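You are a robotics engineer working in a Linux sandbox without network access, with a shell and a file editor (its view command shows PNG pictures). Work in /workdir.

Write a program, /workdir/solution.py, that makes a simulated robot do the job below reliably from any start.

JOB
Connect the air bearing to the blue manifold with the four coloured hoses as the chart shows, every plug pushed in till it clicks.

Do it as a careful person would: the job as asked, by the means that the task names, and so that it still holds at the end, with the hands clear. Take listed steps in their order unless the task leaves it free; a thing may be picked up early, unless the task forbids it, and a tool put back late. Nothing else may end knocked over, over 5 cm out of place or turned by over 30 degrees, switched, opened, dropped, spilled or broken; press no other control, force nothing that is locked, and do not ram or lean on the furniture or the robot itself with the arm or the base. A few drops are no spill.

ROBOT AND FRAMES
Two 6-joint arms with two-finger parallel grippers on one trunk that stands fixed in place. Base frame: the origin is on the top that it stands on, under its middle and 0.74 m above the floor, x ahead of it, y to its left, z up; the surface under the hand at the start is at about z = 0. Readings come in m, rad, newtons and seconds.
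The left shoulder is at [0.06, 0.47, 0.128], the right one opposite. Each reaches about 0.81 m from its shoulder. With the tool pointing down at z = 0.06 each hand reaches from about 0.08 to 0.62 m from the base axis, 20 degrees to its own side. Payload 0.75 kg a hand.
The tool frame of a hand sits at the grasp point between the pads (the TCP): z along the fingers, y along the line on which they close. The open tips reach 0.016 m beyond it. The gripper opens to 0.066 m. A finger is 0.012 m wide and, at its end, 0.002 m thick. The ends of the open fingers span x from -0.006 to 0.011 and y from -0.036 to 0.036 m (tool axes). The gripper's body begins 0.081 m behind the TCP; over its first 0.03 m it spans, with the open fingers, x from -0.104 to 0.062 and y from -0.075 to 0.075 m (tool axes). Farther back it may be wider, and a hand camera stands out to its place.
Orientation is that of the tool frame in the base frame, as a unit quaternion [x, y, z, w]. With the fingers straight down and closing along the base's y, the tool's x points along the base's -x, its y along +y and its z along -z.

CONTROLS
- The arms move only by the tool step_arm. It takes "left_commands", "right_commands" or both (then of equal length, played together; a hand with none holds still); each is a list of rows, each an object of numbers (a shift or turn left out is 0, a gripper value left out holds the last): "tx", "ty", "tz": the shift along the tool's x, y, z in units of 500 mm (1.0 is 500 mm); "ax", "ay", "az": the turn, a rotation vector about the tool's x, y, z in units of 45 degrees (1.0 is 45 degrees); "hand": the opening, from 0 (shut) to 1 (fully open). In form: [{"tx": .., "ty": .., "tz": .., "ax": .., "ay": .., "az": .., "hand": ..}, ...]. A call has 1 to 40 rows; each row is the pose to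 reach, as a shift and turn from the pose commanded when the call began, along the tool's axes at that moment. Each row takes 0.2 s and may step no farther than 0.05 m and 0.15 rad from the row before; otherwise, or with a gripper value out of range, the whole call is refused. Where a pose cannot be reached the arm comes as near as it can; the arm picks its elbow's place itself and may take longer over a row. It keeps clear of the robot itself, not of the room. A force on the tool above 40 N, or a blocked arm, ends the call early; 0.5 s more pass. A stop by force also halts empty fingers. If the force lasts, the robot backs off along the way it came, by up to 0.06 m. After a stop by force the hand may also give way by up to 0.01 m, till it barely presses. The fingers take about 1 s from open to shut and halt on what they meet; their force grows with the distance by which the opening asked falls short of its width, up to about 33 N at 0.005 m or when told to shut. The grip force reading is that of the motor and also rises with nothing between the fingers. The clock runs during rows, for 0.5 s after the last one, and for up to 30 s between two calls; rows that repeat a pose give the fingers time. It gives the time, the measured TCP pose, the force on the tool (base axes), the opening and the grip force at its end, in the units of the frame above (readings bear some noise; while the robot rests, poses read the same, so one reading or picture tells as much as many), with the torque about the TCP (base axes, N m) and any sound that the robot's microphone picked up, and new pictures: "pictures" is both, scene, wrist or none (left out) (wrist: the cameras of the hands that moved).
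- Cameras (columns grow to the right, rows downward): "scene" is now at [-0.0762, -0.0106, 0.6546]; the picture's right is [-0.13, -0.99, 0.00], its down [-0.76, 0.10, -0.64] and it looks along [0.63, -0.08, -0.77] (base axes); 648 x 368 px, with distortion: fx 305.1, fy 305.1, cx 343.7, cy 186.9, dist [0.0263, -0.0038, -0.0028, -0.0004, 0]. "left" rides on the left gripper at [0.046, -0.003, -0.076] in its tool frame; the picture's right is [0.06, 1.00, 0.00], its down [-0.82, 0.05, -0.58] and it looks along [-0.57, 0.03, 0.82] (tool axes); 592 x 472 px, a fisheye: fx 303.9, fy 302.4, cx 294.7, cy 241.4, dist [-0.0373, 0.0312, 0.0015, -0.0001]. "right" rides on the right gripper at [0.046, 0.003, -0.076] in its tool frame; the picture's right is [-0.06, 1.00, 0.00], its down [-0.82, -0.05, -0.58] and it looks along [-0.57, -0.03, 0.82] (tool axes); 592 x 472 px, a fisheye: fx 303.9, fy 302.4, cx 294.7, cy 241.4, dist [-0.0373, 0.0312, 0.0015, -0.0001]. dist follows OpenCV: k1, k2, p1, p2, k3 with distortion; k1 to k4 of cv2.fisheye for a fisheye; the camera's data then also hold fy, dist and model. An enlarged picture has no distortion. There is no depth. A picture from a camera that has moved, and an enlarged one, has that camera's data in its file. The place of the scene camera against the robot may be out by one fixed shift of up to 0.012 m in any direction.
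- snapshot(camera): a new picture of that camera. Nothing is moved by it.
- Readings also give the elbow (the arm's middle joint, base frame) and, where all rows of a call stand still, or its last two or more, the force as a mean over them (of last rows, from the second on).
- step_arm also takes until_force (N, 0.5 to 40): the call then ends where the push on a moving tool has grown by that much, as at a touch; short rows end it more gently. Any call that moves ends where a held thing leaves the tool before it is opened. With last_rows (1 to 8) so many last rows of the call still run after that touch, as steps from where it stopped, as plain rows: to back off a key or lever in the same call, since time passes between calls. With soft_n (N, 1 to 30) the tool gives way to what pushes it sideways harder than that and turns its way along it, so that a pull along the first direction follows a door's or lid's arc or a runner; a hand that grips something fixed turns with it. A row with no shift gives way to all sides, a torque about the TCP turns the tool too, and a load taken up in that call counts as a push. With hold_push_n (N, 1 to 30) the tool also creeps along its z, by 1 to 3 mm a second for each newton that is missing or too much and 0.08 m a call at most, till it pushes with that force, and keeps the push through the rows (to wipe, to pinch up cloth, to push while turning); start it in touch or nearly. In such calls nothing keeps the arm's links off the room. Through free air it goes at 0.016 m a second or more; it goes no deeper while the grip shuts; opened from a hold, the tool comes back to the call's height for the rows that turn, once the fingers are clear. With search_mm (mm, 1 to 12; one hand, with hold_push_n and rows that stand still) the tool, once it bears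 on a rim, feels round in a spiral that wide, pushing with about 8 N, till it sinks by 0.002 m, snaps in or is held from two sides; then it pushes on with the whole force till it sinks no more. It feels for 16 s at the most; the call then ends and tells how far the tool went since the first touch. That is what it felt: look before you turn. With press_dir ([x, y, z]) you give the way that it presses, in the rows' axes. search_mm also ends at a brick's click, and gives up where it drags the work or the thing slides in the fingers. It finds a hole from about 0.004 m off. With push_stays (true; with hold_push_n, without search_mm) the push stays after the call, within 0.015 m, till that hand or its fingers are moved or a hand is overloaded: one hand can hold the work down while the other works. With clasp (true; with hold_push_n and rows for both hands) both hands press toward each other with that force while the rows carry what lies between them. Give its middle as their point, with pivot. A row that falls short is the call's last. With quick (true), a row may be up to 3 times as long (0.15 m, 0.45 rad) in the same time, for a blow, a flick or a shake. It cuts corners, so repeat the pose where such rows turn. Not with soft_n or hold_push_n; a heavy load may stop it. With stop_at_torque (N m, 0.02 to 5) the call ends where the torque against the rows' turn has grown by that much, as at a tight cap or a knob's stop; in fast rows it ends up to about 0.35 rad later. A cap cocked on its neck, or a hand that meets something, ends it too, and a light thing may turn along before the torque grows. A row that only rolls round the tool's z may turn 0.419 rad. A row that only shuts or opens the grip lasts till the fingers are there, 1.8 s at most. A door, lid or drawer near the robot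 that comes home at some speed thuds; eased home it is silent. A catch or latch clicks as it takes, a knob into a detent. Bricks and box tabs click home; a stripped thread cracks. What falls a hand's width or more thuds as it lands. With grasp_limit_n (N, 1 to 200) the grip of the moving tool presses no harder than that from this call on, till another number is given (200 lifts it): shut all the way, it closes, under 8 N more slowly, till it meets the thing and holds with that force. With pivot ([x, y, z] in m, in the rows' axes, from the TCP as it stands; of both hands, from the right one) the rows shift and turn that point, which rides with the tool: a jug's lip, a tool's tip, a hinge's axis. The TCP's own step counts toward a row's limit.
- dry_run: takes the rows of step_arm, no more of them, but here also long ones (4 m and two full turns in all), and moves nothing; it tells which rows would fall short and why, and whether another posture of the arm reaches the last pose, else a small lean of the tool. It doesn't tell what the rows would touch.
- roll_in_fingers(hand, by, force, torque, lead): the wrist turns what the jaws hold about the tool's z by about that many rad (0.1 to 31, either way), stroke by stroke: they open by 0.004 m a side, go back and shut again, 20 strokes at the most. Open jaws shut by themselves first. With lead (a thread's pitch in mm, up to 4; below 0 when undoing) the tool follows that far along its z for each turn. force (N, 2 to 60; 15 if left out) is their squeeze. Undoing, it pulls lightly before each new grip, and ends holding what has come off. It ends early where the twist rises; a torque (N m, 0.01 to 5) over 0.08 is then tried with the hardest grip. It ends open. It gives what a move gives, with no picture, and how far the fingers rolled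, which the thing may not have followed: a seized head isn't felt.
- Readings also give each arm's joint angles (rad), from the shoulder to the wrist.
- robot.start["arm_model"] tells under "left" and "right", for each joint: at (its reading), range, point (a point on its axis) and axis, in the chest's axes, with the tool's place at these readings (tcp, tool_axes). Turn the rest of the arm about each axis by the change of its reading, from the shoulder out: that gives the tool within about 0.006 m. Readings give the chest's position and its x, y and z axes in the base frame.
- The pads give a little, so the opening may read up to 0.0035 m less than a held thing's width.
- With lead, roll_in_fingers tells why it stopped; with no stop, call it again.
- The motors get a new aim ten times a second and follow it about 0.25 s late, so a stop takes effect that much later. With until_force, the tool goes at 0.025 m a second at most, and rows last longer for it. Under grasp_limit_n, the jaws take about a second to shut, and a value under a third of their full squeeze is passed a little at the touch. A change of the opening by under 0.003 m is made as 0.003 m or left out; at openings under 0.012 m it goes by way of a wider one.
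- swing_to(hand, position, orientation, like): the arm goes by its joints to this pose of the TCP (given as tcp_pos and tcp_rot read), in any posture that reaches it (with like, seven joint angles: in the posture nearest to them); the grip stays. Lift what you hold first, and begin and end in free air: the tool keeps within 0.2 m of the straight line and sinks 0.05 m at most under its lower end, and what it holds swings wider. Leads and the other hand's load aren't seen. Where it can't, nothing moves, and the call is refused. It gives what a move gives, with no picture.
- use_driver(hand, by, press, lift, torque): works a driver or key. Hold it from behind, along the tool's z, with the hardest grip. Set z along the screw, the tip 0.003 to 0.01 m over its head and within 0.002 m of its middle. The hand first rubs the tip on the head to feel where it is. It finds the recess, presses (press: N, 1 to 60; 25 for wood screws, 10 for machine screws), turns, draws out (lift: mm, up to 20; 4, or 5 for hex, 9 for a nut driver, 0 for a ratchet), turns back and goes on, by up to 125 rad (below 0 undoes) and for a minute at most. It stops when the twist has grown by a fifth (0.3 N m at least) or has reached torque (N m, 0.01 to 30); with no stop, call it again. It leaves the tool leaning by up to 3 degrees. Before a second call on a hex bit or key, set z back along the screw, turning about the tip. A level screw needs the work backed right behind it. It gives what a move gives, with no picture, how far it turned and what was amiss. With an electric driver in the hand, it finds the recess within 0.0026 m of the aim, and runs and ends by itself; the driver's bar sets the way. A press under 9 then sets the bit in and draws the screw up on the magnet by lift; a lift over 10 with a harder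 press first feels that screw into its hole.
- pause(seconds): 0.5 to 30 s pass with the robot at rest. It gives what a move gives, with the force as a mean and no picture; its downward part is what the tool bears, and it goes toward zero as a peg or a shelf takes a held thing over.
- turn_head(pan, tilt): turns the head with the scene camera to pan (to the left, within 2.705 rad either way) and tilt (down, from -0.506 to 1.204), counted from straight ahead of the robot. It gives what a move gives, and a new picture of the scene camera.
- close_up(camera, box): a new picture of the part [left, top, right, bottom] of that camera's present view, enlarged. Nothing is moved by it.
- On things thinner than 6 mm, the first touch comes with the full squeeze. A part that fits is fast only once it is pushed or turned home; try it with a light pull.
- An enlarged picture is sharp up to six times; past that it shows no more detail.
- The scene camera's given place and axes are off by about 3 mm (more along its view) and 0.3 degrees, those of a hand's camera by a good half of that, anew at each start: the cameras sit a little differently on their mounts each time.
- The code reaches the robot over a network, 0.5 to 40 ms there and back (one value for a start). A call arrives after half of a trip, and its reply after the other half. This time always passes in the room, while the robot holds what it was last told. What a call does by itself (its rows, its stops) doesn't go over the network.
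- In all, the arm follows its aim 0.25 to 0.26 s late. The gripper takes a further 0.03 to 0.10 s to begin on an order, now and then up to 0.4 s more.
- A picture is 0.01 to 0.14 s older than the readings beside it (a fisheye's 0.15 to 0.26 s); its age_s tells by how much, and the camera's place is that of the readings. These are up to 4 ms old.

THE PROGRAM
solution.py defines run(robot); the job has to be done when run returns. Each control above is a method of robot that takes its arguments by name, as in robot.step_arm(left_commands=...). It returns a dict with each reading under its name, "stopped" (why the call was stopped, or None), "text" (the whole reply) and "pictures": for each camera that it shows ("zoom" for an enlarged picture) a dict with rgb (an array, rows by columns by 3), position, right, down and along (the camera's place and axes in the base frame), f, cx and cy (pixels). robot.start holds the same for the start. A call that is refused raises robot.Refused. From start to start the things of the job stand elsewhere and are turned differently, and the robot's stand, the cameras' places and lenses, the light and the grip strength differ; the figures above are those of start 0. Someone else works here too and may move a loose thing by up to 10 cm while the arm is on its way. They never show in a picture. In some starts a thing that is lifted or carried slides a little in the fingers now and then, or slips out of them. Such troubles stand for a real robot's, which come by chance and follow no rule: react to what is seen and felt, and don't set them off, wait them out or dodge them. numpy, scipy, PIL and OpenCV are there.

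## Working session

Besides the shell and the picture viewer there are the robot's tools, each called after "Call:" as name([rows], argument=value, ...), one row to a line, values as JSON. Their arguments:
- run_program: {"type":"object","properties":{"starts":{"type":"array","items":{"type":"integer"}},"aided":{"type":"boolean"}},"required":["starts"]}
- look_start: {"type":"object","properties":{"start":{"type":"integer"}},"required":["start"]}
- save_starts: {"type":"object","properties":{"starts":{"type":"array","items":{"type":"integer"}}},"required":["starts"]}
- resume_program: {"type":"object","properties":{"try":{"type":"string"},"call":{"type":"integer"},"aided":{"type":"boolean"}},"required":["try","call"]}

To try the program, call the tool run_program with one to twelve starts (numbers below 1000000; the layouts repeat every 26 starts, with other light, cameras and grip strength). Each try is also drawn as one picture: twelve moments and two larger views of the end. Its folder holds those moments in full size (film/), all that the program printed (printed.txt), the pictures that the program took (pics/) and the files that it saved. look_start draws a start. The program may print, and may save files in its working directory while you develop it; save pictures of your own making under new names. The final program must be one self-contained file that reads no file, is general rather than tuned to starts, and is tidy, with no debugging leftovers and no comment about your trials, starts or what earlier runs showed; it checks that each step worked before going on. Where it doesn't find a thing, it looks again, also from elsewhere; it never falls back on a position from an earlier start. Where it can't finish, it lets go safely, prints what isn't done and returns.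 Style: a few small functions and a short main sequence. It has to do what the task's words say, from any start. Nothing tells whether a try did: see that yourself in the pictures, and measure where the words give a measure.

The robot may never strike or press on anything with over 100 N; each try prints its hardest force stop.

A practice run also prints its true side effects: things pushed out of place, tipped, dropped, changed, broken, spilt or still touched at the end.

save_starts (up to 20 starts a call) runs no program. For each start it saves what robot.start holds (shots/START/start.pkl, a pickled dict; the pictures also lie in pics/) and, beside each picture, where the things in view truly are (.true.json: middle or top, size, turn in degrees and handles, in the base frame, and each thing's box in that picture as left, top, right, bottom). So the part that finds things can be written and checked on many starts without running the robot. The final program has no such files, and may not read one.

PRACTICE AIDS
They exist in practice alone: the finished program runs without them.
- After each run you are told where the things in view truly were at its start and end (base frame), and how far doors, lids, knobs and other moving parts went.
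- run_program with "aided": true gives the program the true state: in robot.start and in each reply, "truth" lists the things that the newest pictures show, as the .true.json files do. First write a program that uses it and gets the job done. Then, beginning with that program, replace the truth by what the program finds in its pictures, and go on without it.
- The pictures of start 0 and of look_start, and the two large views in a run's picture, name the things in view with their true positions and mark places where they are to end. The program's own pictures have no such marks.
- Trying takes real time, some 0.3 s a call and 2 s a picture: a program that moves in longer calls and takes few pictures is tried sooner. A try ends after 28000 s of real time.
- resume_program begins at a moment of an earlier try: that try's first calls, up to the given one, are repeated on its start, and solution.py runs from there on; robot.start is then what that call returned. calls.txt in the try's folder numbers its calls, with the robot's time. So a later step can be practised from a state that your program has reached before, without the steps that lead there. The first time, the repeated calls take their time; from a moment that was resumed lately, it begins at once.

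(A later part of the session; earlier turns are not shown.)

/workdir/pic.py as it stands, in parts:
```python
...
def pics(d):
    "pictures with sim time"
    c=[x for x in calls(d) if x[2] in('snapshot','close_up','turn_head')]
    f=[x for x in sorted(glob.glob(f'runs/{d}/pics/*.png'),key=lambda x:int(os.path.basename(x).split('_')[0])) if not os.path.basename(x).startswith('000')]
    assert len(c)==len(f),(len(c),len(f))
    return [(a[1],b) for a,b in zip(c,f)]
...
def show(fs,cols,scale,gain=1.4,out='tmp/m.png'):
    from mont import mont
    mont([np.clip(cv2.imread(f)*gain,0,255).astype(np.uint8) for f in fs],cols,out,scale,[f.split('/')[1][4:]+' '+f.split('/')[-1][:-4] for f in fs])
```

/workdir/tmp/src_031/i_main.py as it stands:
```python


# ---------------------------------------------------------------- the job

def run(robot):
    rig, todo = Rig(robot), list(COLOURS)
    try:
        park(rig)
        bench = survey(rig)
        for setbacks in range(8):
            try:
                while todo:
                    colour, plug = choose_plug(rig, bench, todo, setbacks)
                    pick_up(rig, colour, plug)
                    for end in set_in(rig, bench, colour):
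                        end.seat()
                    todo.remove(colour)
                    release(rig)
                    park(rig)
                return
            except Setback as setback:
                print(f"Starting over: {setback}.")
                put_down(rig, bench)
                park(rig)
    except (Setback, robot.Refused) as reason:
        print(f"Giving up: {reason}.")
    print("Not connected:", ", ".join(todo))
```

```bash
cd /workdir && cat src/g_handle.py src/h_insert.py src/i_main.py
```

```text
# ---------------------------------------------------------------- getting both plugs in hand

def inward(hand, y, z, tilt):
    """A tool pose over the middle of the bench that faces the other hand."""
    return Pose(mirrored(hand, 0.25, y, z), tool(-90 * SIDES[hand], tilt))


def rise(rig, height):
    """Lift the hands that are lower than this straight up."""
    low = {hand: rig.pose(hand) for hand in SIDES if rig.pose(hand).p[2] < height - 0.02}
    if low:
        rig.move({hand: pose.shifted(UP * (height - pose.p[2])) for hand, pose in low.items()}, step=0.025)


def park(rig):
    """Take the empty hands up and out of the scene camera's view."""
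    rise(rig, 0.19)
    rig.swing({hand: Pose(mirrored(hand, 0.28, 0.45, 0.32), tool(-40 * side)) for hand, side in SIDES.items()}, step=0.045)


def take_hold(rig, hand, colour):
    rig.grip(hand, 0)
    if not 0.0105 < rig.state[hand + "_opening"] < 0.017:
        rig.grip(hand, 0.03)
        raise Setback(f"the fingers missed the {colour} plug")


def pick_up(rig, colour, plug):
    """Grip a lying plug from above with the nearer hand, and lift the hose clear of the table."""
    hand = "left" if plug.p[1] > 0 else "right"
    yaw = wrap(azimuth(-plug.z) - arm_azimuth(hand, plug.p))

    def above(height):
        turned = yaw + wrap(azimuth(-plug.z) - arm_azimuth(hand, plug.p) - yaw)
        return Pose(plug.p + UP * (0.010 + height), tool(arm_azimuth(hand, plug.p) + np.clip(turned, -170, 170)))

    rig.swing({hand: above(0.12)}, opening=0.066)
    plug = find_plug(rig.look(hand), colour, plug, 0.04)
    for height in (0.05, 0.02, 0.02, 0.02):
        rig.move({hand: above(height)}, opening=0.04 if height > 0.02 else 0.028)
        plug = find_plug(rig.look(hand), colour, plug, 0.02)
        if height < 0.03 and np.linalg.norm((plug.p - rig.pose(hand).p)[:2]) < 0.003:
            break
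    for _ in range(3):
        rig.move({hand: above(0)}, step=0.01)
        if rig.force(hand)[2] > 10:
            rig.move({hand: rig.pose(hand).shifted(UP * rig.force(hand)[2] / 3000)})
            break
        if abs(rig.pose(hand).p[2] - above(0).p[2]) < 0.0015:
            break
    take_hold(rig, hand, colour)
    rig.move({hand: rig.pose(hand).shifted(UP * 0.16)})
    rig.move({hand: Pose((rig.pose(hand).p + mirrored(hand, 0.25, 0.27, 0.5)) / 2, rig.pose(hand).R)})
    rig.swing({hand: inward(hand, 0.27, 0.34, 0)})
    rig.move({hand: inward(hand, 0.22, 0.42, 55)})


def held_plug(rig, hand, colour):
    """The pose of the held plug in the tool's frame."""
    view, pose, fits = rig.look(hand, [150, 40, 440, 330]), rig.pose(hand), []
    for lean, middle in ((LEAN, [0.005, 0, 0.008]), (90, [0, 0, 0.01])):
        guess = Pose(middle, axes(turn([0, np.radians(lean), 0]) @ UP, heading(90)))
        fits.append(fit_plug(view, colour, pose @ guess, reach=0.006))
    return pose.inverse() @ max(fits, key=lambda fit: fit[1])[0]


def well_held(plug):
    """Whether the fingers hold a plug's upper half at a slant at which it can be pushed in."""
    return abs(angle(plug.z, UP) - LEAN + 2) < 8 and 0.006 < plug.p @ plug.z < 0.0145 and np.cross(plug.p, plug.z)[1] < 0.008


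def dangling(holder, plug):
    """The pose in which the holder lets the hose arch over towards the other hand, and where its free plug then hangs."""
    tilt = max(angle(plug.z, UP) - 42, 10)
    height = 0.365 + 0.001 * tilt
    return inward(holder, 0.09, height, tilt), Pose(mirrored(holder, 0.25, 0.02, height - 0.16), axes(mirrored(holder, 0, 0.15, -1), heading(0)))


def take_hanging(rig, hand, colour):
    """Let the hose dangle from the other hand, and grip its free plug at a slant."""
    holder, ahead = other(hand), heading(-90 * SIDES[hand])
    top, plug = dangling(holder, held_plug(rig, holder, colour))
    lookout = plug.p - 0.13 * ahead + 0.06 * UP + np.random.uniform(-0.01, 0.01, 3)
    rig.move({holder: top, hand: Pose(lookout, tool(azimuth(ahead), 70))}, opening=0.066)
    rig.call("pause", seconds=2)
    view = rig.look(hand)
    plug = find_plug(view, colour, plug, 0.1)
    # The tool stays rolled a little against the plug, so that the hose passes beside the hand's housing.
    aside = hose_aside(view, colour, plug)
    askew = heading(0) * np.copysign(max(0.032 - abs(aside), 0), aside) / 0.125

    def grasp(back):
        return Pose(plug(-HOLD * UP) - 0.004 * R[:, 2] - back * ahead, R)

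    for back in (0.045, 0.012, 0, 0, 0):
        if back:
            R = axes(plug.z + askew, ahead) @ axes(-UP, heading(0)).T @ tool(0, LEAN)
        rig.move({hand: grasp(back)})
        plug = find_plug(rig.look(hand), colour, plug, 0.025 + back / 3)
        if back == 0 and np.linalg.norm((rig.pose(hand).p - grasp(0).p) * [0.4, 1, 1]) < 0.002:
            break
    take_hold(rig, hand, colour)


def let_go(rig, hand, plugs):
    """Release one of the two held plugs where it will hang from the other hand."""
    holder = other(hand)
    top, plug = dangling(holder, plugs[holder])
    rig.move({either: inward(either, 0.08, 0.3, 55) for either in SIDES})
    rig.move({holder: top, hand: Pose(plug.p, tool(-90 * SIDES[hand], min(angle(plugs[hand].z, UP) + 10, 75)))})
    rig.grip(hand, 0.066)
    rig.move({hand: rig.pose(hand).shifted(mirrored(hand, 0, 0.1, 0))})


def shake_out(rig, holder):
    """Turn the holding hand over and back, so that a hose that is caught on it or on itself drops free."""
    rig.move({other(holder): rig.pose(other(holder)).shifted(mirrored(holder, 0, -0.08, 0))})
    rig.move({holder: inward(holder, 0.22, 0.46, 80), other(holder): inward(other(holder), 0.15, 0.3, 60)})
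    for roll in (90, 180, 90, 0):
        rig.move({holder: inward(holder, 0.22, 0.46, 80) @ Pose(R=turn(-UP * np.radians(roll) * SIDES[holder]))})


def hold_both_ends(rig, colour):
    """From one plug in hand to both plugs held at a slant; gives their poses in the tools' frames."""
    for _ in range(10):
        if not rig.holders():
            raise Setback(f"the {colour} hose has slipped out of the fingers")
        try:
            if len(rig.holders()) == 1:
                take_hanging(rig, other(*rig.holders()), colour)
            plugs = {hand: held_plug(rig, hand, colour) for hand in SIDES}
            if all(map(well_held, plugs.values())):
                return plugs
            let_go(rig, max(SIDES, key=lambda hand: (not well_held(plugs[hand]), rig.pose(hand).p[2])), plugs)
        except Setback as setback:
            print(f"Trying again: {setback}.")
            if len(rig.holders()) == 1:
                shake_out(rig, *rig.holders())
    raise Setback(f"the {colour} plugs do not come to sit well in the fingers")


def release(rig, hands):
    """Open these hands where they are and draw them back."""
    for hand in hands:
        rig.grip(hand, 0.026)
    rig.move({hand: rig.pose(hand) @ Pose(-0.05 * UP) for hand in hands}, step=0.015)
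    rig.move({hand: rig.pose(hand).shifted(mirrored(hand, 0, 0.08, 0.1)) for hand in hands})


def put_down(rig, bench):
    """Empty the hands: what is down at a socket or the table stays there, the rest is laid on a free spot."""
    low = [hand for hand in SIDES if rig.pose(hand).p[2] < 0.1]
    if low:
        release(rig, low)
    rise(rig, 0.3 if rig.holders() else 0.19)
    if len(rig.holders()) == 2:
        release(rig, ["left"])
    for hand in rig.holders():
        place = max((mirrored(hand, x, y, 0.04) for x, y in ((0.3, 0.3), (0.18, 0.22))), key=bench.room)
        rig.swing({hand: Pose(place + [0, 0, 0.3], tool(-90 * SIDES[hand], 20))})
        rig.move({hand: Pose(place, tool(-90 * SIDES[hand]))})
        release(rig, [hand])


# ---------------------------------------------------------------- plugging in

class End:
    """One hand with its plug, steered to its socket by the hand's camera."""

    def __init__(self, rig, bench, hand, colour, plug):
        self.rig, self.hand, self.colour, self.plug = rig, hand, colour, plug
        self.socket = bench.socket(colour, hand)
        self.rings = np.array(sorted(bench.sockets.reshape(-1, 3), key=lambda ring: np.linalg.norm(ring - self.socket)))
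        self.error = bench.errors[hand]
        self.offset, self.axis, self.lead = 0.05 * UP, -UP, 0.0
        self.clicks = rig.clicks[hand]

    @property
    def clicked(self):
        return self.rig.clicks[self.hand] > self.clicks

    @property
    def home(self):
        return self.clicked and self.offset[2] < -0.0135

    def over_socket(self, height, back=0):
        """The tool pose that puts the plug upright this high over the socket and this far short of it."""
        side = SIDES[self.hand]
        R = tool(-side * max(90, 22 - side * arm_azimuth(self.hand, self.socket)), LEAN)
        R = self.error.R @ turn_between(R @ self.plug.z, -UP) @ R
        return Pose(self.error(self.socket) + [0, side * back, height] - R @ self.plug(TIP * UP), R)

    def locate(self):
        """Find the sockets in the hand's camera, which is not quite where the readings put it."""
        view = self.rig.look(self.hand)
        guesses = [match_rings(view, self.rings, self.error.shifted(UP * higher)) for higher in (0, 0.012, -0.01)]
        error, quality = max((fit_rings(view, self.rings, guess) for guess in guesses + [self.error]), key=lambda fit: fit[1])
        if quality < 0.1:
            raise Setback(f"the {self.colour} plug's socket is not in view")
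        self.error = error

    def look(self):
        """Measure where the plug's tip is from the socket, and how the plug leans."""
        view, pose = self.rig.look(self.hand, [150, 0, 440, 290]), self.rig.pose(self.hand)
        if not self.rig.holds(self.hand):
            raise Setback(f"the {self.colour} plug has slipped out of the fingers")
        error, _ = fit_rings(view, self.rings, self.error)
        self.support = fit_rings(view, self.rings[:1], error, [0.0004])[1]
        if self.support > 0.22:
            self.error = error
        else:
            self.locate()
        sunk = SOCKET_Z - (self.error.inverse() @ pose @ self.plug)(TIP * UP)[2]
        hidden = (sunk + 0.0005) * (sunk > 0.002)
        plug, self.quality = track_plug(view, self.colour, pose @ self.plug, hidden=hidden)
        if self.quality < 0.45:
            plug, self.quality = max((plug, self.quality), fit_plug(view, self.colour, pose @ self.plug, hidden=hidden), key=lambda fit: fit[1])
        self.plug, plug = pose.inverse() @ plug, self.error.inverse() @ plug
        self.offset, self.axis = plug(TIP * UP) - self.socket, plug.z

    def aim(self):
        """Bring the tip nearer to the socket's mouth; it goes the last bit down only when it is right over the hole."""
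        pose, height = self.rig.pose(self.hand), self.offset[2]
        goal = max(height / 2, 0.002)
        if np.linalg.norm(self.offset[:2]) < 0.0015 and height < 0.005:
            goal = height - 0.003
        if height > 0.006:
            pose = pose.turned(turn_between(self.axis, -UP), pose(self.plug(TIP * UP)))
        self.rig.move({self.hand: pose.shifted(UP * goal - self.offset)}, step=0.005)

    def press(self, step, steer=0.7):
        """Push the plug a little deeper while leaning it back upright, as a cocked stem jams.

        The soft arm pushes straight down only when it is also led towards its shoulder; the lead is
        the part of the way that the arm takes up.
        """
        pose, outward = self.rig.pose(self.hand), heading(arm_azimuth(self.hand, self.socket))
        goal = pose.turned(turn_between(self.axis * [steer, steer, 1], -UP), pose(self.plug((TIP + 0.03) * UP)))
        self.rig.move({self.hand: goal.shifted(self.rig.force(self.hand) * [1e-4, 1e-4, 0] - step * (UP + 0.3 * outward))}, step=0.004)
        self.lead += step + (self.rig.pose(self.hand).p - pose.p)[2]

    def enter(self):
        """Set the stem into the socket as far as it goes with a light push."""
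        for _ in range(3):
            self.rig.move({self.hand: self.over_socket(0.015)}, step=0.015)
            for _ in range(24):
                self.look()
                if self.offset[2] < -0.008:
                    return
                if self.rig.force(self.hand)[2] > 18:
                    break
                if self.offset[2] < -0.002:
                    self.press(0.003)
                else:
                    self.aim()
            if not self.withdraw():
                return
        raise Setback(f"the {self.colour} plug does not enter its socket")

    def withdraw(self):
        """Draw a plug that has not clicked straight out of its socket; tells whether it is out."""
        for _ in range(14):
            if self.offset[2] > 0.002 or not self.rig.holds(self.hand):
                return True
            if self.clicked:
                break
            self.press(-0.004)
            self.look()
        return False

    def push_home(self):
        """Push ever harder till the plug clicks or has slid too far up the fingers, then take the load off."""
        for _ in range(16):
            self.look()
            if self.home or self.plug.p @ self.plug.z < 0.005:
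                break
            self.press(0.004 if self.rig.force(self.hand)[2] < 27 else 0)
        self.press(-self.lead, steer=0)
        self.look()

    def regrip(self):
        """Take a new grip on the plug where it stands in its socket."""
        pose, self.lead = self.rig.pose(self.hand), 0.0
        self.rig.grip(self.hand, 0.02)
        self.rig.move({self.hand: pose.shifted(pose(self.plug(-(HOLD + 0.001) * UP)) - pose(0.004 * UP))}, step=0.004)
        take_hold(self.rig, self.hand, self.colour)
        self.plug = held_plug(self.rig, self.hand, self.colour)

    def seat(self):
        """Push the plug home, with new grips if need be; tells whether it clicked."""
        for attempt in range(4):
            try:
                if self.offset[2] > -0.006:
                    self.enter()
                elif attempt:
                    self.regrip()
                self.push_home()
            except Setback as setback:
                print(f"Trying again: {setback}.")
            if self.home:
                break
        return self.clicked


def set_in(rig, bench, colour):
    """From one plug in hand to both stems standing in their sockets."""
    for _ in range(4):
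        ends = [End(rig, bench, hand, colour, plug) for hand, plug in hold_both_ends(rig, colour).items()]
        try:
            for height in (0.21, 0.07, 0.035):
                rig.move({end.hand: end.over_socket(height, back=0.015) for end in ends}, step=0.025)
            for end in ends:
                end.locate()
                bench.errors[end.hand] = end.error
            rig.move({end.hand: end.over_socket(0.02) for end in ends}, step=0.015)
            for end in ends:
                end.enter()
            return ends
        except Setback as setback:
            print(f"Trying again: {setback}.")
            if not all(end.withdraw() for end in ends):
                return ends
            rise(rig, 0.28)
    raise Setback(f"the {colour} hose does not go in")


# ---------------------------------------------------------------- the job

def run(robot):
    rig, bench, tries, connected = Rig(robot), None, dict.fromkeys(COLOURS, 0), []
    for rounds_left in reversed(range(18)):
        try:
            put_down(rig, bench)
            park(rig)
            if not tries or rounds_left < 3:
                break
            bench = bench or survey(rig)
            colour, plug = choose_plug(rig, bench, tries)
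            pick_up(rig, colour, plug)
            ends = set_in(rig, bench, colour)
            del tries[colour]
            if all([end.seat() for end in ends]):
                connected.append(colour)
        except (Setback, robot.Refused) as setback:
            print(f"Starting over: {setback}.")
    missing = [colour for colour in COLOURS if colour not in connected]
    print("Not connected: " + ", ".join(missing) if missing else "All four hoses are connected.")
```

```bash
cd /workdir && cat src/b_vision.py src/c_spot.py src/d_chart.py exp/dbg.py; cat mk.sh plog.py pic.py
```

```text
# ---------------------------------------------------------------- plugs

def silhouette(view, pose, profile, count):
    """Points spread round the outline of a convex turned part, with their normals in the picture."""
    points = np.concatenate([circle(radius, 48) + UP * height for height, radius in profile])
    pixels = view.project(pose(points))
    corners = cv2.convexHull(pixels.astype(np.float32), returnPoints=False)[:, 0]
    corners = np.r_[corners, corners[:1]]
    sides = np.diff(pixels[corners], axis=0) + 1e-9
    length = np.r_[0, np.cumsum(np.linalg.norm(sides, axis=1))]
    at = (np.arange(count) + 0.5) / count * length[-1]
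    normals = unit(sides[np.searchsorted(length, at) - 1, ::-1] * [1, -1])
    return np.column_stack([np.interp(at, length, points[corners, i]) for i in range(3)]), normals


def body_outline(view, pose):
    """The outline of a plug's body without the part that its stem or hose hides."""
    points, normals = silhouette(view, pose, BODY, 120)
    eye = pose.inverse()(view.pose.p)
    behind = (points[:, 2] * eye[2] > 0) & (np.abs(points @ unit(np.cross(UP, eye))) < 0.005)
    return points[~behind], normals[~behind]


def track_plug(view, colour, guess, slack=(0.002, 0.1), hidden=0):
    """The pose of a plug (origin in its body, z towards the tip) from a close guess, and how well it fits."""
    smooth = blur(view.rgb, 0.8)
    even = 20 * np.sqrt(smooth + 5)
    tinted = np.dstack([even, 2 * tint(smooth, colour)])

    def outline(pose):
        yield tinted, *body_outline(view, pose)
        points, normals = silhouette(view, pose, STEM, 70)
        free = (points[:, 2] > STEM[0, 0] + 0.003) & (points[:, 2] < TIP - hidden + 1e-6)
        yield even, points[free], normals[free]

    return fit_outline(view, outline, guess, -0.006 * UP, slack, [0.0013, 0.001, 0.0006, 0.0004, 0.0003])


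def fit_plug(view, colour, guess, slack=(0.01, 0.2), reach=0.004, hidden=0):
    """The same from a rough guess."""
    tinted = tint(blur(view.rgb, 0.8), colour)
    pose, _ = fit_outline(view, lambda pose: [(tinted, *body_outline(view, pose))], guess, np.zeros(3), slack,
                          [reach, reach, 0.002, 0.001])
    return track_plug(view, colour, pose, slack, hidden)


# ---------------------------------------------------------------- sockets

def fit_rings(view, sockets, guess, reaches=(0.003, 0.003, 0.0015, 0.0008, 0.0004)):
    """The transform that lays the sockets' brass rings onto a picture, and how well it fits."""
    brass = tint(blur(view.rgb, 0.8), "yellow")

    def rings(pose):
        for radius, outward in ((RING_OUTER, 1), (RING_INNER, -1)):
            rim = sockets[:, None] + circle(radius, 32)
            pixels = view.project(pose(rim))
            normals = unit((np.roll(pixels, -1, 1) - np.roll(pixels, 1, 1))[..., ::-1] * [1, -1] + 1e-9)
            normals *= np.sign((normals * (pixels - pixels.mean(1, keepdims=True))).sum(-1, keepdims=True))
            yield brass, rim.reshape(-1, 3), outward * normals.reshape(-1, 2)

    return fit_outline(view, rings, guess, sockets[0], (0.01, 0.06), reaches)


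def spot_rings(view, plane, size):
    """Middles of the ring-like brass marks on a plane, the clearest first."""
    step = 0.0007
    flat, points = view.flatten(plane, size, step)
    flat = blur(flat, 0.8)
    brass = np.clip(tint(flat, "yellow") / (flat.mean(2) + 15) - 0.05, 0, 0.3)
    y, x = np.mgrid[-22:23, -22:23] * step
    r, sector = np.hypot(x, y), (np.arctan2(y, x) * 3 / np.pi + 3).astype(int) % 6

    def mean(region):
        return cv2.filter2D(brass, -1, (region / region.sum()).astype(np.float32))

    arcs = np.sort([mean((r > RING_INNER) & (r < RING_OUTER) & (sector == k)) for k in range(6)], axis=0)
    score = arcs[:4].mean(0) - mean(r < 0.004) - mean((r > 0.012) & (r < 0.015))
    peaks = (score > 0.03) & (score >= cv2.dilate(score, np.ones((31, 31), np.uint8)))
    return points[peaks][np.argsort(-score[peaks])]


def match_rings(view, sockets, guess, slack=(0.008, 0.06)):
    """The transform near the guess that puts most sockets on ring-like marks in the picture."""
    eye, best, sigma = view.pose.p, (0, guess), np.repeat(slack, 3)
    rays = unit(spot_rings(view, guess @ Pose(sockets.mean(0)), (0.3, 0.3))[:12] - eye)

    def place(x):
        return guess.turned(turn(x[3:]), eye).shifted(x[:3])

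    def gaps(x):
        return np.cross((place(x)(sockets) - eye)[:, None], rays)

    for ray in rays:
        for socket in guess(sockets):
            if angle(socket - eye, ray) < 10:
                x = np.r_[0, 0, 0, np.cross(unit(socket - eye), ray)]
                for limit in (0.014, 0.008, 0.003):
                    sizes = np.linalg.norm(gaps(x), axis=2)
                    pairs = (sizes < limit) & (sizes == sizes.min(1, keepdims=True))
                    x = least_squares(lambda x: np.r_[gaps(x)[pairs].ravel() / 0.001, x / sigma], x, x_scale=sigma).x
                best = max(best, (pairs.sum() - 0.15 * np.sum((x / sigma) ** 2), place(x)), key=lambda b: b[0])
    return best[1]


def morph(mask, operation, width):
    return cv2.morphologyEx(mask, operation, cv2.getStructuringElement(cv2.MORPH_ELLIPSE, (width, width)))


def hose_mask(flat, colour):
    """The pixels of a hose's colour in a picture of 1 px/mm, without wide things such as the manifold."""
    smooth = blur(flat, 0.8)
    tinted = tint(smooth, colour)
    mask = ((tinted > 0.17 * smooth.max(2) + 3) & (tinted > 0.45 * morph(tinted, cv2.MORPH_DILATE, 7))).astype(np.uint8)
    wide = cv2.morphologyEx(morph(mask, cv2.MORPH_CLOSE, 27), cv2.MORPH_OPEN, np.ones((43, 43), np.uint8))
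    return mask & ~morph(wide, cv2.MORPH_DILATE, 13)


def spot_plugs(view, colour, plane, size):
    """Rough poses of the plugs of one colour near a plane: stubs with a hose at one end, the clearest first."""
    flat, points = view.flatten(plane, size, 0.001)
    mask = hose_mask(flat, colour)
    thick = np.argwhere(morph(mask, cv2.MORPH_ERODE, 9)[::2, ::2]) * 2
    thick = thick[::len(thick) // 1500 + 1]
    offsets = np.mgrid[-42:43:2, -42:43:2].reshape(2, -1).T
    patches = np.pad(mask, 42)[tuple(np.moveaxis(thick[:, None] + offsets + 42, -1, 0))]
    directions = np.array([heading(degrees) for degrees in range(0, 360, 6)])
    u, v = offsets @ directions[:, 1::-1].T, np.abs(offsets @ (directions[:, :2] * [1, -1]).T)
    body, hose, flanks, ahead, collar = (patches @ (region / region.sum(0)) for region in (
        (np.abs(u) < 14) & (v < 8), (u < -22) & (u > -40) & (v < 6), (np.abs(u) < 16) & (v > 11) & (v < 16),
        (u > 17) & (u < 32) & (v < 10), (u < -16) & (u > -22) & (v < 10)))
    scores = body + 0.8 * np.minimum(hose, 0.9 - hose) - 0.6 * flanks - 0.6 * ahead - 0.4 * collar
    plugs = []
    for k in np.argsort(-scores.max(1)):
        middle = points[tuple(thick[k])]
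        if scores[k].max() > 0.95 and all(np.linalg.norm(middle - plug.p) > 0.019 for plug in plugs):
            plugs.append(Pose(middle, axes(plane.R @ directions[scores[k].argmax()], plane.z)))
    return plugs


def find_plug(view, colour, guess, within):
    """The exact pose of the plug nearest to a guess."""
    sight = unit(guess.p - view.pose.p)
    facing = axes(np.cross(guess.z, np.cross(sight, guess.z)), guess.z)
    for deeper in (0, -0.5, 0.5):
        plugs = spot_plugs(view, colour, Pose(guess.p + deeper * within * sight, facing), [2 * within + 0.09] * 2)
        plugs = [plug for plug in plugs if np.linalg.norm(plug.p - guess.p) < 1.1 * within and angle(plug.z, guess.z) < 75]
        plugs.sort(key=lambda plug: np.linalg.norm(plug.p - guess.p))
        for plug in plugs[:2] + [guess] * (within < 0.03 and not deeper):
            fitted, quality = fit_plug(view, colour, plug, slack=(0.015, 0.25))
            if quality > 0.33 and np.linalg.norm(fitted.p - guess.p) < 1.1 * within + 0.015:
                return fitted
    raise Setback(f"the {colour} plug is not where it was expected")


def hose_aside(view, colour, plug):
    """How far to the robot's front of a hanging plug's axis its hose runs 0.125 m farther up."""
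    plane = Pose(plug.p, axes(np.cross(heading(0), plug.z), -plug.z))
    mask, row = hose_mask(view.flatten(plane, (0.25, 0.2), 0.001)[0], colour), 100
    for column in mask.T[150::4]:
        near = [k for k in np.flatnonzero(column) if abs(k - row) < 8]
        row = np.mean(near) if near else row
    return (row - 100) * 0.001


# ---------------------------------------------------------------- chart

def find_bar(view, colour):
    """The left and right ends of the chart's bar of one colour, in pixels."""
    smooth = blur(view.rgb, 0.7)
    mask = morph((tint(smooth, colour) > 0.17 * smooth.max(2) + 3).astype(np.uint8), cv2.MORPH_CLOSE, 9)
    bars = []
    for contour in cv2.findContours(mask, cv2.RETR_EXTERNAL, cv2.CHAIN_APPROX_NONE)[0]:
        corners = cv2.boxPoints(cv2.minAreaRect(contour))
        left, right = corners[np.argsort(corners[:, 0])].reshape(2, 2, 2)
        width, height = np.linalg.norm(right.mean(0) - left.mean(0)), np.linalg.norm(left[0] - left[1])
        if max(3 * height, 60) < width < 7 * height and cv2.contourArea(contour) > 0.6 * width * height:
            bars.append((width, [left.mean(0), right.mean(0)]))
    if not bars:
        raise Setback(f"the chart's {colour} row is not in view")
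    return max(bars, key=lambda bar: bar[0])[1]


def lettering(patch):
    """The dark writing on a light patch, cropped and scaled so that equal words correlate."""
    grey = patch.mean(2)
    light, dark = np.percentile(grey, [85, 1])
    _, labels, boxes, _ = cv2.connectedComponentsWithStats((grey < 0.55 * light + 0.45 * dark).astype(np.uint8))
    letter = (boxes[:, 1] > 0) & (boxes[:, 1] + boxes[:, 3] < len(grey)) & (boxes[:, 3] > 0.25 * len(grey))
    letter &= (boxes[:, 0] > 0) & (boxes[:, 0] + boxes[:, 2] < grey.shape[1])
    ink = letter[labels] & (labels > 0)
    x, y, width, height = cv2.boundingRect(ink.astype(np.uint8))
    if not width:
        return np.zeros(48 * 12)
    word = blur(cv2.resize(grey[y:y + height, x:x + width], (48, 12), interpolation=cv2.INTER_AREA), 0.7)
    return unit(word.ravel() - word.mean())


def read_chart(chart, bars, blocks, sockets):
    """For each hose colour, the outlet and the inlet whose labels match the words in its row of the chart."""
    top, bottom = bars[np.argsort(bars[:, 0, 1])[[0, -1]]]
    columns = []
    for end, (first, last), (offset, width) in ((0, (-0.42, -0.02), (0.023, 0.02)), (1, (0.02, 0.92), (-0.037, 0.05))):
        v, u = np.mgrid[-0.5:0.5:0.02, first:last:0.006][..., None]
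        words = [lettering(sample(chart.rgb, bar[end] + u * (bar[1] - bar[0]) + v * (bottom - top)[end] / 3)) for bar in bars]
        labels = [lettering(blocks.flatten(Pose(socket + offset * heading(90), axes(-UP, heading(-90))), (width, 0.021), 0.0003)[0])
                  for socket in sockets[end]]
        likeness = np.array(words) @ np.array(labels).T
        rows, matches = linear_sum_assignment(-likeness)
        if np.median(likeness[rows, matches]) < 0.5:
            raise Setback("the chart and the labels cannot be read")
        columns.append(matches.tolist())
    return dict(zip(COLOURS, zip(*columns)))


import time as _time, builtins as _b
_log=open('log.txt','w')
LOUD=[False]
def print(*a):
    _b.print(*a,file=_log,flush=True)
    if LOUD[0]: _b.print(*a)
np.set_printoptions(precision=3, suppress=True, linewidth=220)
_call = Rig.call
_n = [0]
def _dbg_call(self, control, **a):
    t = _time.time()
    try:
        r = _call(self, control, **a)
    except Exception as e:
        print('   !! refused', control, e); raise
    if control in ('step_arm','swing_to','pause','turn_head'): _n[0] += 1
    ex = [l for l in r['text'].split('\n') if not l.startswith(('left_', 'right_', 'time_s', 'chest', 'head pan','taken')) and 'times; it has' not in l and 'joints allow' not in l and 'stops so far' not in l and l.strip()]
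    if ex: print('   >>', control, [e[:200] for e in ex])
    return r
Rig.call = _dbg_call
_move = Rig.move
VERBOSE = [True]
def _dbg_move(self, goals, *a, **k):
    r = _move(self, goals, *a, **k)
    for h, g in goals.items():
        p = self.pose(h)
        if VERBOSE[0]: print(f"t={r['time_s']} {h[0]} {p.p} err {np.round((p.p-g.p)*1000,1)} {np.degrees(np.linalg.norm(Rotation.from_matrix(p.R@g.R.T).as_rotvec())):.1f}° F {r[h+'_ft_force']} op {r[h+'_opening']} q {np.round(np.array(r[h+'_joint angles'])[4:],2)}")
    return r
Rig.move = _dbg_move
def truth(rig, c='red'):
    return [(t['centre'], t.get('tilt'), t.get('yaw')) for t in rig.state.get('truth', []) if c + ' hose plug' in t['name']]
def _wrap(name, fmt, owner=None, kw=False):
    g = globals(); f = getattr(owner, name) if owner else g[name]
    def w(*a, **k):
        r = f(*a, **k); print('   ', name, fmt(r, *a)); return r
    setattr(owner, name, w) if owner else g.__setitem__(name, w)
_wrap('fit_plug', lambda r, v, *a: f'{r[0].p} {r[0].z} q {r[1]:.2f}')
_wrap('held_plug', lambda r, rig, h, c: f'{h} p {np.round(r.p*1000,1)} z {r.z} lean {angle(r.z,UP):.0f} above {r.p@r.z*1000:.1f} ok {well_held(r)}')
_wrap('look', lambda r, e: f'{e.hand} off {np.round(e.offset*1000,1)} tilt {np.round(np.degrees(e.axis[:2]),1)} q {np.round([e.quality,e.support],2)} E {np.round(np.degrees(Rotation.from_matrix(e.error.R).as_rotvec()),1)} lean {angle(e.plug.z,UP):.0f} p {np.round(e.plug.p*1000,1)}', End)
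_wrap('grip', lambda r, rig, h, o: f"{h} {rig.state[h+'_opening']} {rig.state[h+'_finger_force']}", Rig)
_wrap('choose_plug', lambda r, *a: (r[0], r[1].p[:2].round(3).tolist(), round(azimuth(r[1].z))))
_wrap('hose_aside', lambda r, *a: f'{r*1000:.0f}')
_print=print
def print(*a):
    _print(*a)
    if a and isinstance(a[0],str) and a[0].startswith(('Trying','Starting','Giving','Not conn','All four','Looking')) and not LOUD[0]: _b.print(f't={_T[0]:.0f}',*a)
_T=[0]
_call2=Rig.call
def _c(self,*a,**k):
    r=_call2(self,*a,**k); _T[0]=self.state['time_s']; return r
Rig.call=_c
_pu=pick_up
def pick_up(rig,colour,plug):
    print('=====',colour); return _pu(rig,colour,plug)
_wrap('survey', lambda b, rig: f'{b.plan} {b.chart} {b.sockets[:,0].tolist()}')

_wrap('press', lambda r, e, st, **k: f'{e.hand} step {st*1000:.0f} lead {e.lead*1000:.0f} F {e.rig.force(e.hand)}', End)
_wrap('regrip', lambda r, e: e.hand, End)

_wrap('locate', lambda r, e: f'{e.hand} {np.round((e.error(e.socket)-e.socket)*1000)}', End)
_wrap('shake_out', lambda r, rig, h: h)
_wrap('find_plug', lambda r, v, c, g, w: f'{r.p} {r.z} moved {np.round((r.p-g.p)*1000)}')
_P=[0]
_call3=Rig.call
def _c3(self,control,**k):
    r=_call3(self,control,**k)
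    if control in ('snapshot','close_up','turn_head'): _print(f'pic {_P[0]} {k.get("camera")}'); _P[0]+=1
    return r
Rig.call=_c3
#!/bin/bash
cd /workdir && cat src/*.py exp/dbg.py "$@" > solution.py && python3 -c "import ast;ast.parse(open('solution.py').read())"
import sys,re,glob,os
def folder(a): return a if a.startswith('runs/') else 'runs/'+a
def nums(s): return [float(x) for x in re.findall(r'-?\d+\.?\d*(?:e-?\d+)?',s)]
def show(d,only=None):
    L=open(folder(d)+'/log.txt').read().split('\n'); out=[]; cur=None; col=None; t=''; P=0
    for l in L:
        m=re.match(r't=(\S+)',l)
        if m: t=m[1]; continue
        if l.startswith('====='): col=l.split()[1]; cur=None; out.append(f'\n{l} t={t}') if not only or col in only else 0; continue
        if only and col not in only: continue
        w=l.split()
        if w[:1]==['pic']: P=w[1]; continue
        if w[:1]==['locate']: out.append(f' LOC{w[1][0]}{nums(l)}'.replace('.0','').replace(', ',',')); continue
        if not w or w[0] in ('fit_plug','grip','choose_plug','hose_aside','survey','find_plug'): continue
        if w[0]=='look':
            n=nums(l)
            if cur!=w[1]: out.append(f'\n {w[1][0]} t={t} E({n[7]:.0f},{n[8]:.0f},{n[9]:.0f}):'); cur=w[1]
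            out.append(f' ({n[0]:.0f},{n[1]:.0f},{n[2]:.0f}|{n[3]:.0f},{n[4]:.0f}|{n[5]*10:.0f},{n[6]*10:.0f})'); continue
        if w[0]=='press': n=nums(l); out.append(f' F{n[4]:.0f}'); continue
        if w[0]=='held_plug':
            n=nums(l); 
            if cur!='h': out.append('\n held:'); cur='h'
            out.append(f' {w[1][0]}[L{n[6]:.0f} a{n[7]:.0f} r{n[4]*57:.0f} z{n[2]:.0f}{"" if w[-1]=="True" else " NO"}]'); continue
        if 'snap' in l and 'stopped' not in l: out.append(' SNAP'); continue
        cur=None; out.append(f'\nt={t} p{P} '+re.sub(r'\s+',' ',l)[:170])
    print(''.join(out))
if __name__=="__main__": show(sys.argv[1],sys.argv[2:])
import glob,re,sys,os,cv2,numpy as np,json
def calls(d): return [(int(l.split()[0]),float(l.split()[1]),l.split()[3]) for l in open(f'runs/{d}/calls.txt') if l[0].isdigit()]
def pics(d):
    "pictures with sim time"
    c=[x for x in calls(d) if x[2] in('snapshot','close_up','turn_head')]
    f=[x for x in sorted(glob.glob(f'runs/{d}/pics/*.png'),key=lambda x:int(os.path.basename(x).split('_')[0])) if not os.path.basename(x).startswith('000')]
    assert len(c)==len(f),(len(c),len(f))
    return [(a[1],b) for a,b in zip(c,f)]
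def before(d,t,k=1,kind=''):
    return [f for tt,f in pics(d) if tt<=t+0.5 and re.search(kind,f)][-k:]
def show(fs,cols,scale,gain=1.4,out='tmp/m.png'):
    from mont import mont
    mont([np.clip(cv2.imread(f)*gain,0,255).astype(np.uint8) for f in fs],cols,out,scale,[f.split('/')[1][4:]+' '+f.split('/')[-1][:-4] for f in fs])
```

```bash
cd /workdir && python3 plog.py 032_start12 blue | head -150; ls runs/032_start12 | head
```

```text
===== blue t=248.8
 held: l[L89 a-2 r-1 z10 NO] l[L91 a-2 r-0 z9 NO] r[L53 a10 r7 z7] r[L53 a10 r7 z7] l[L47 a8 r-5 z6] r[L52 a10 r6 z7] LOCl[-2,-3,-3] LOCr[-9,3,-1]
 l t=309.4 E(1,0,0): (0,0,15|0,-0|6,4) (1,-2,10|0,-1|6,4) (1,-0,5|-0,0|6,5) (1,-1,4|0,0|6,3) (0,-1,2|0,0|6,6) (-0,-1,-0|0,1|6,5) (-0,-1,-3|1,-2|7,5) F4 (-0,-2,-5|-1,-2|7,6) F7 (-0,-1,-6|0,-0|7,4) F6 (0,-1,-8|1,-0|6,4)
 r t=320.2 E(-1,-1,5): (3,-3,15|4,-2|6,8) (1,1,8|1,1|6,7) (-2,-1,3|-0,-1|6,6) (-2,-2,-0|-1,-2|5,5) (1,1,2|-1,-1|6,6) (1,1,1|-0,-1|6,5) (1,1,1|-0,-1|6,5) (1,-1,0|-0,-3|6,6) (1,-0,0|-0,-2|6,5) (1,1,0|-0,-1|6,6) (1,-0,-0|-0,-3|6,6) (-0,-2,-3|-0,-7|6,5) F6 (-0,-3,-4|1,-0|6,4) F10 (-0,-3,-5|0,0|7,6) F10 (-0,-2,-7|0,1|6,4) F11 (-0,-2,-8|0,0|6,3)
 l t=336.4 E(-2,2,-2): (0,1,-9|2,3|7,3) F6 (0,1,-9|2,-1|7,4) F10 (-0,1,-10|0,0|6,4) F12 (-0,1,-10|0,1|7,4) F17 (0,-0,-11|1,-2|6,4) F18 (-0,-4,-12|-2,-5|6,4) SNAP F19 LOCl[-2,-3,-2] (0,0,-16|1,2|7,2) F1 (0,0,-16|1,2|8,4)
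 r t=346.7 E(-0,-1,5): (-0,-3,-9|0,-1|6,5) F16 (-0,-2,-9|0,-1|6,5) F17 (-0,-2,-10|0,-1|6,4) F27 (0,-2,-10|1,-2|6,3) F30 (-0,-2,-8|0,-1|6,3) F34 (-0,-1,-6|0,0|7,3) F29 (0,-2,-6|1,-0|6,4) F31 (-0,-2,-6|0,-0|6,4) F35 (-0,-2,-5|-0,-1|6,3) F36 (-0,-2,-4|-0,-0|6,3) F39 (0,-2,-4|-0,0|6,3) F38 (-0,-2,-4|0,0|6,3) F36 (0,-2,-4|0,1|5,3) F33 (-0,-2,-5|-0,-0|6,4) F33 (0,-2,-5|-0,-1|6,4) F36 (-0,-2,-4|-0,-0|5,4) F37 F-1 (-0,-3,-6|-1,2|5,3) (-2,-4,5|-0,1|6,6) (0,1,10|0,3|5,6) (0,2,7|-0,1|6,7) (-0,0,2|-0,2|6,6) (-0,2,1|0,4|6,6) (1,2,1|0,4|6,6) (2,1,1|0,4|6,6) (0,-1,-0|0,4|5,5) (0,-1,-0|0,5|6,5) (1,0,0|0,5|5,4) (-1,1,-1|1,6|5,5) (-0,-2,-4|1,1|6,5) F7 (-0,-3,-5|0,-1|6,5) F7 (-0,-3,-5|0,-0|6,4) F8 (-0,-3,-9|0,-2|6,5) (-0,-4,-9|0,-3|6,3) F10 (-0,-2,-9|1,-0|6,3) F16 (-0,-2,-9|0,-0|6,3) F23 (0,-2,-10|1,-2|6,4) F34 (0,-1,-7|1,0|6,3) F34 (0,-1,-7|1,1|6,3) F30 (-0,-2,-7|0,-0|6,3) F30 (-0,-2,-7|-0,-1|5,4) F34 (-0,-2,-6|0,0|6,5) F34 (-0,-2,-6|0,1|6,3) F30 (-0,-2,-6|0,1|6,3) F25 (-0,-2,-7|0,0|6,3) F33 (-0,-2,-8|-0,0|6,4) F33 (-0,-2,-8|-0,1|6,3) F32 (-0,-2,-9|-0,0|6,3) F31 (0,-2,-9|-0,0|6,4) F30 F3 (-0,-3,-9|-1,-2|6,4)
 held: r[L89 a2 r4 z11 NO]
t=404.1 p248  regrip right
 r t=404.1 E(-0,-1,5): (-2,-14,-5|-5,-27|4,4) F0 (-1,-16,-4|-4,-30|4,4)
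t=406.4 p250  >> step_arm ['stopped in row 5 (right hand): the force on the tool passed its limit at 44 N (the readings are from after the stop); the commanded pose is now the measure
t=406.4 p250 Trying again: a move was stopped (stopped in row 5 (right hand): the force on the tool passed its limit at 44 N (the readings are from after the stop); the commanded pose
t=414.4 p250  >> step_arm ['heard: thud', 'stopped in row 8 (right hand): the held thing left the tool; the commanded pose is now the measured one']
t=414.4 p250 Starting over: a move was stopped (stopped in row 8 (right hand): the held thing left the tool; the commanded pose is now the measured one).
calls.txt
film
film.png
log.txt
pics
printed.txt
solution.py
```

```bash
cd /workdir && grep -n -B12 -A14 "regrip right" runs/032_start12/log.txt | cut -c1-230; grep -n -B12 -A14 "regrip " runs/032_start34/log.txt | cut -c1-230 | head -60; python3 -c "
from pic import *
a=pics('032_start12'); b=pics('032_start34')
show([a[i][1] for i in (246,247,248,249)]+[b[i][1] for i in (265,266,267,268)],4,0.6)"
```

```text
987-    press right step 0 lead 22 F [ 0.7  1.6 30.3]
988-t=402.0 r [ 0.282 -0.077  0.068] err [ -2.2  -5.2 -23.8] 3.0° F [2.1, 5.0, 2.9] op 0.0128 q [ 1.68  0.77 -2.28]
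989-    press right step -22 lead -1 F [2.1 5.  2.9]
990-pic 247 right
991-    look right off [-0.2 -3.1 -9.2] tilt [-1.2 -2.2] q [0.58 0.35] E [-0.5 -0.6  5.1] lean 62 p [8.5 0.3 4.1]
992-    grip right 0.0198 0.0
993-t=404.1 r [ 0.28  -0.081  0.065] err [-2.1 -0.2 -3.3] 0.6° F [0.0, 1.6, 0.5] op 0.0198 q [ 1.67  0.78 -2.28]
994-    grip right 0.0144 31.5
995-pic 248 right
996-    fit_plug [ 0.281 -0.081  0.058] [-0.102  0.151 -0.983] q 0.28
997-    fit_plug [ 0.281 -0.074  0.059] [-0.054 -0.499 -0.865] q 0.36
998-    held_plug right p [ 1.3  0.  10.7] z [0.997 0.072 0.021] lean 89 above 1.6 ok False
999:    regrip right
1000-pic 249 right
1001-    fit_plug [ 0.281 -0.074  0.059] [-0.029 -0.489 -0.872] q 0.37
1002-    look right off [ -2.1 -13.5  -5.3] tilt [ -5.4 -27.4] q [0.37 0.39] E [-0.5 -0.6  5. ] lean 88 p [2.  0.2 9.9]
1003-t=406.4 r [ 0.282 -0.082  0.066] err [-0.2 -0.2  0. ] 0.2° F [1.8, 1.7, 0.3] op 0.0144 q [ 1.67  0.78 -2.29]
1004-    press right step -0 lead 0 F [1.8 1.7 0.3]
1005-pic 250 right
1006-    fit_plug [ 0.281 -0.073  0.059] [-0.1   -0.435 -0.895] q 0.27
1007-    look right off [ -1.3 -15.9  -4.4] tilt [ -4.  -29.8] q [0.39 0.41] E [-0.5 -0.6  5. ] lean 91 p [2.4 0.1 8.8]
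1008-   >> step_arm ['stopped in row 5 (right hand): the force on the tool passed its limit at 44 N (the readings are from after the stop); the commanded pose is now the measured one']
1009-Trying again: a move was stopped (stopped in row 5 (right hand): the force on the tool passed its limit at 44 N (the readings are from after the stop); the commanded pose is now the measured one).
1010-    grip left 0.0263 0.0
1011-t=410.3 l [0.332 0.066 0.088] err [ 0.8 -1.2 -5.8] 0.5° F [7.8, -7.9, -5.3] op 0.0263 q [ 0.86  0.64 -1.4 ]
1012-t=411.8 l [0.33  0.148 0.189] err [-2.4  2.   1.5] 0.4° F [3.3, -2.4, -5.3] op 0.0263 q [ 0.71  0.95 -1.28]
1013-t=414.4 l [0.33  0.148 0.297] err [-0.4  0.5 -2.8] 0.3° F [-0.1, -0.7, -5.6] op 0.0263 q [ 0.59  1.23 -1.04]
1056-    look right off [  0.2  -1.  -13.3] tilt [-0.7 -2.9] q [0.69 0.24] E [0.  0.4 3.6] lean 52 p [ 3.7 -2.6  3.3]
1057-t=448.1 r [ 0.241 -0.084  0.053] err [ -4.5 -11.5 -39.6] 5.1° F [10.9, 19.5, -15.9] op 0.0146 q [ 1.31  0.52 -1.81]
1058-    press right step -39 lead -0 F [ 10.9  19.5 -15.9]
1059-pic 266 right
1060-    look right off [  0.   -2.3 -12.4] tilt [-0.3 -4.6] q [0.61 0.24] E [0.  0.2 3.6] lean 49 p [ 3.7 -2.8  2.9]
1061-    grip right 0.0196 0.4
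1062-t=450.3 r [ 0.241 -0.089  0.055] err [-2.  -2.4 -3.6] 0.7° F [1.1, 2.9, -7.1] op 0.0196 q [ 1.27  0.53 -1.77]
1063-    grip right 0.0146 33.2
1064-pic 267 right
1065-    fit_plug [ 0.244 -0.087  0.046] [-0.052 -0.144 -0.988] q 0.26
1066-    fit_plug [ 0.244 -0.085  0.051] [-0.026 -0.63  -0.776] q 0.38
1067-    held_plug right p [ 0.  -2.4  5.6] z [0.991 0.022 0.13 ] lean 83 above 0.7 ok False
1068:    regrip right
1069-pic 268 right
1070-    fit_plug [ 0.244 -0.085  0.051] [-0.036 -0.621 -0.783] q 0.37
1071-    look right off [ -1.2 -18.4  -3.1] tilt [ -4.  -35.4] q [0.37 0.3 ] E [0.  0.4 3.6] lean 82 p [ 0.  -2.6  5.8]
1072-t=452.6 r [ 0.242 -0.089  0.056] err [-0.  -0.4  0.2] 0.2° F [0.1, 3.6, -0.3] op 0.0146 q [ 1.26  0.53 -1.77]
1073-    press right step -0 lead 0 F [ 0.1  3.6 -0.3]
1074-pic 269 right
1075-    fit_plug [ 0.244 -0.086  0.052] [ 0.015 -0.624 -0.781] q 0.41
1076-    look right off [  0.4 -19.3  -2.5] tilt [ -1.2 -35.9] q [0.41 0.33] E [0.2 0.3 3.7] lean 82 p [ 0.3 -2.6  5.3]
1077-   >> step_arm ['stopped in row 7 (right hand): the force on the tool passed its limit at 43 N (the readings are from after the stop); the commanded pose is now the measured one']
1078-Trying again: a move was stopped (stopped in row 7 (right hand): the force on the tool passed its limit at 43 N (the readings are from after the stop); the commanded pose is now the measured one).
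1079-   >> step_arm ['stopped in row 3 (right hand): the force on the tool passed its limit at 49 N (the readings are from after the stop); the commanded pose is now the measured one']
1080-Trying again: a move was stopped (stopped in row 3 (right hand): the force on the tool passed its limit at 49 N (the readings are from after the stop); the commanded pose is now the measured one).
1081-    grip left 0.0256 0.1
1082-t=458.2 l [0.205 0.069 0.095] err [ 1.  -1.8 -2.9] 0.1° F [6.1, -10.0, -4.3] op 0.0256 q [ 1.14  0.52 -1.61]
```

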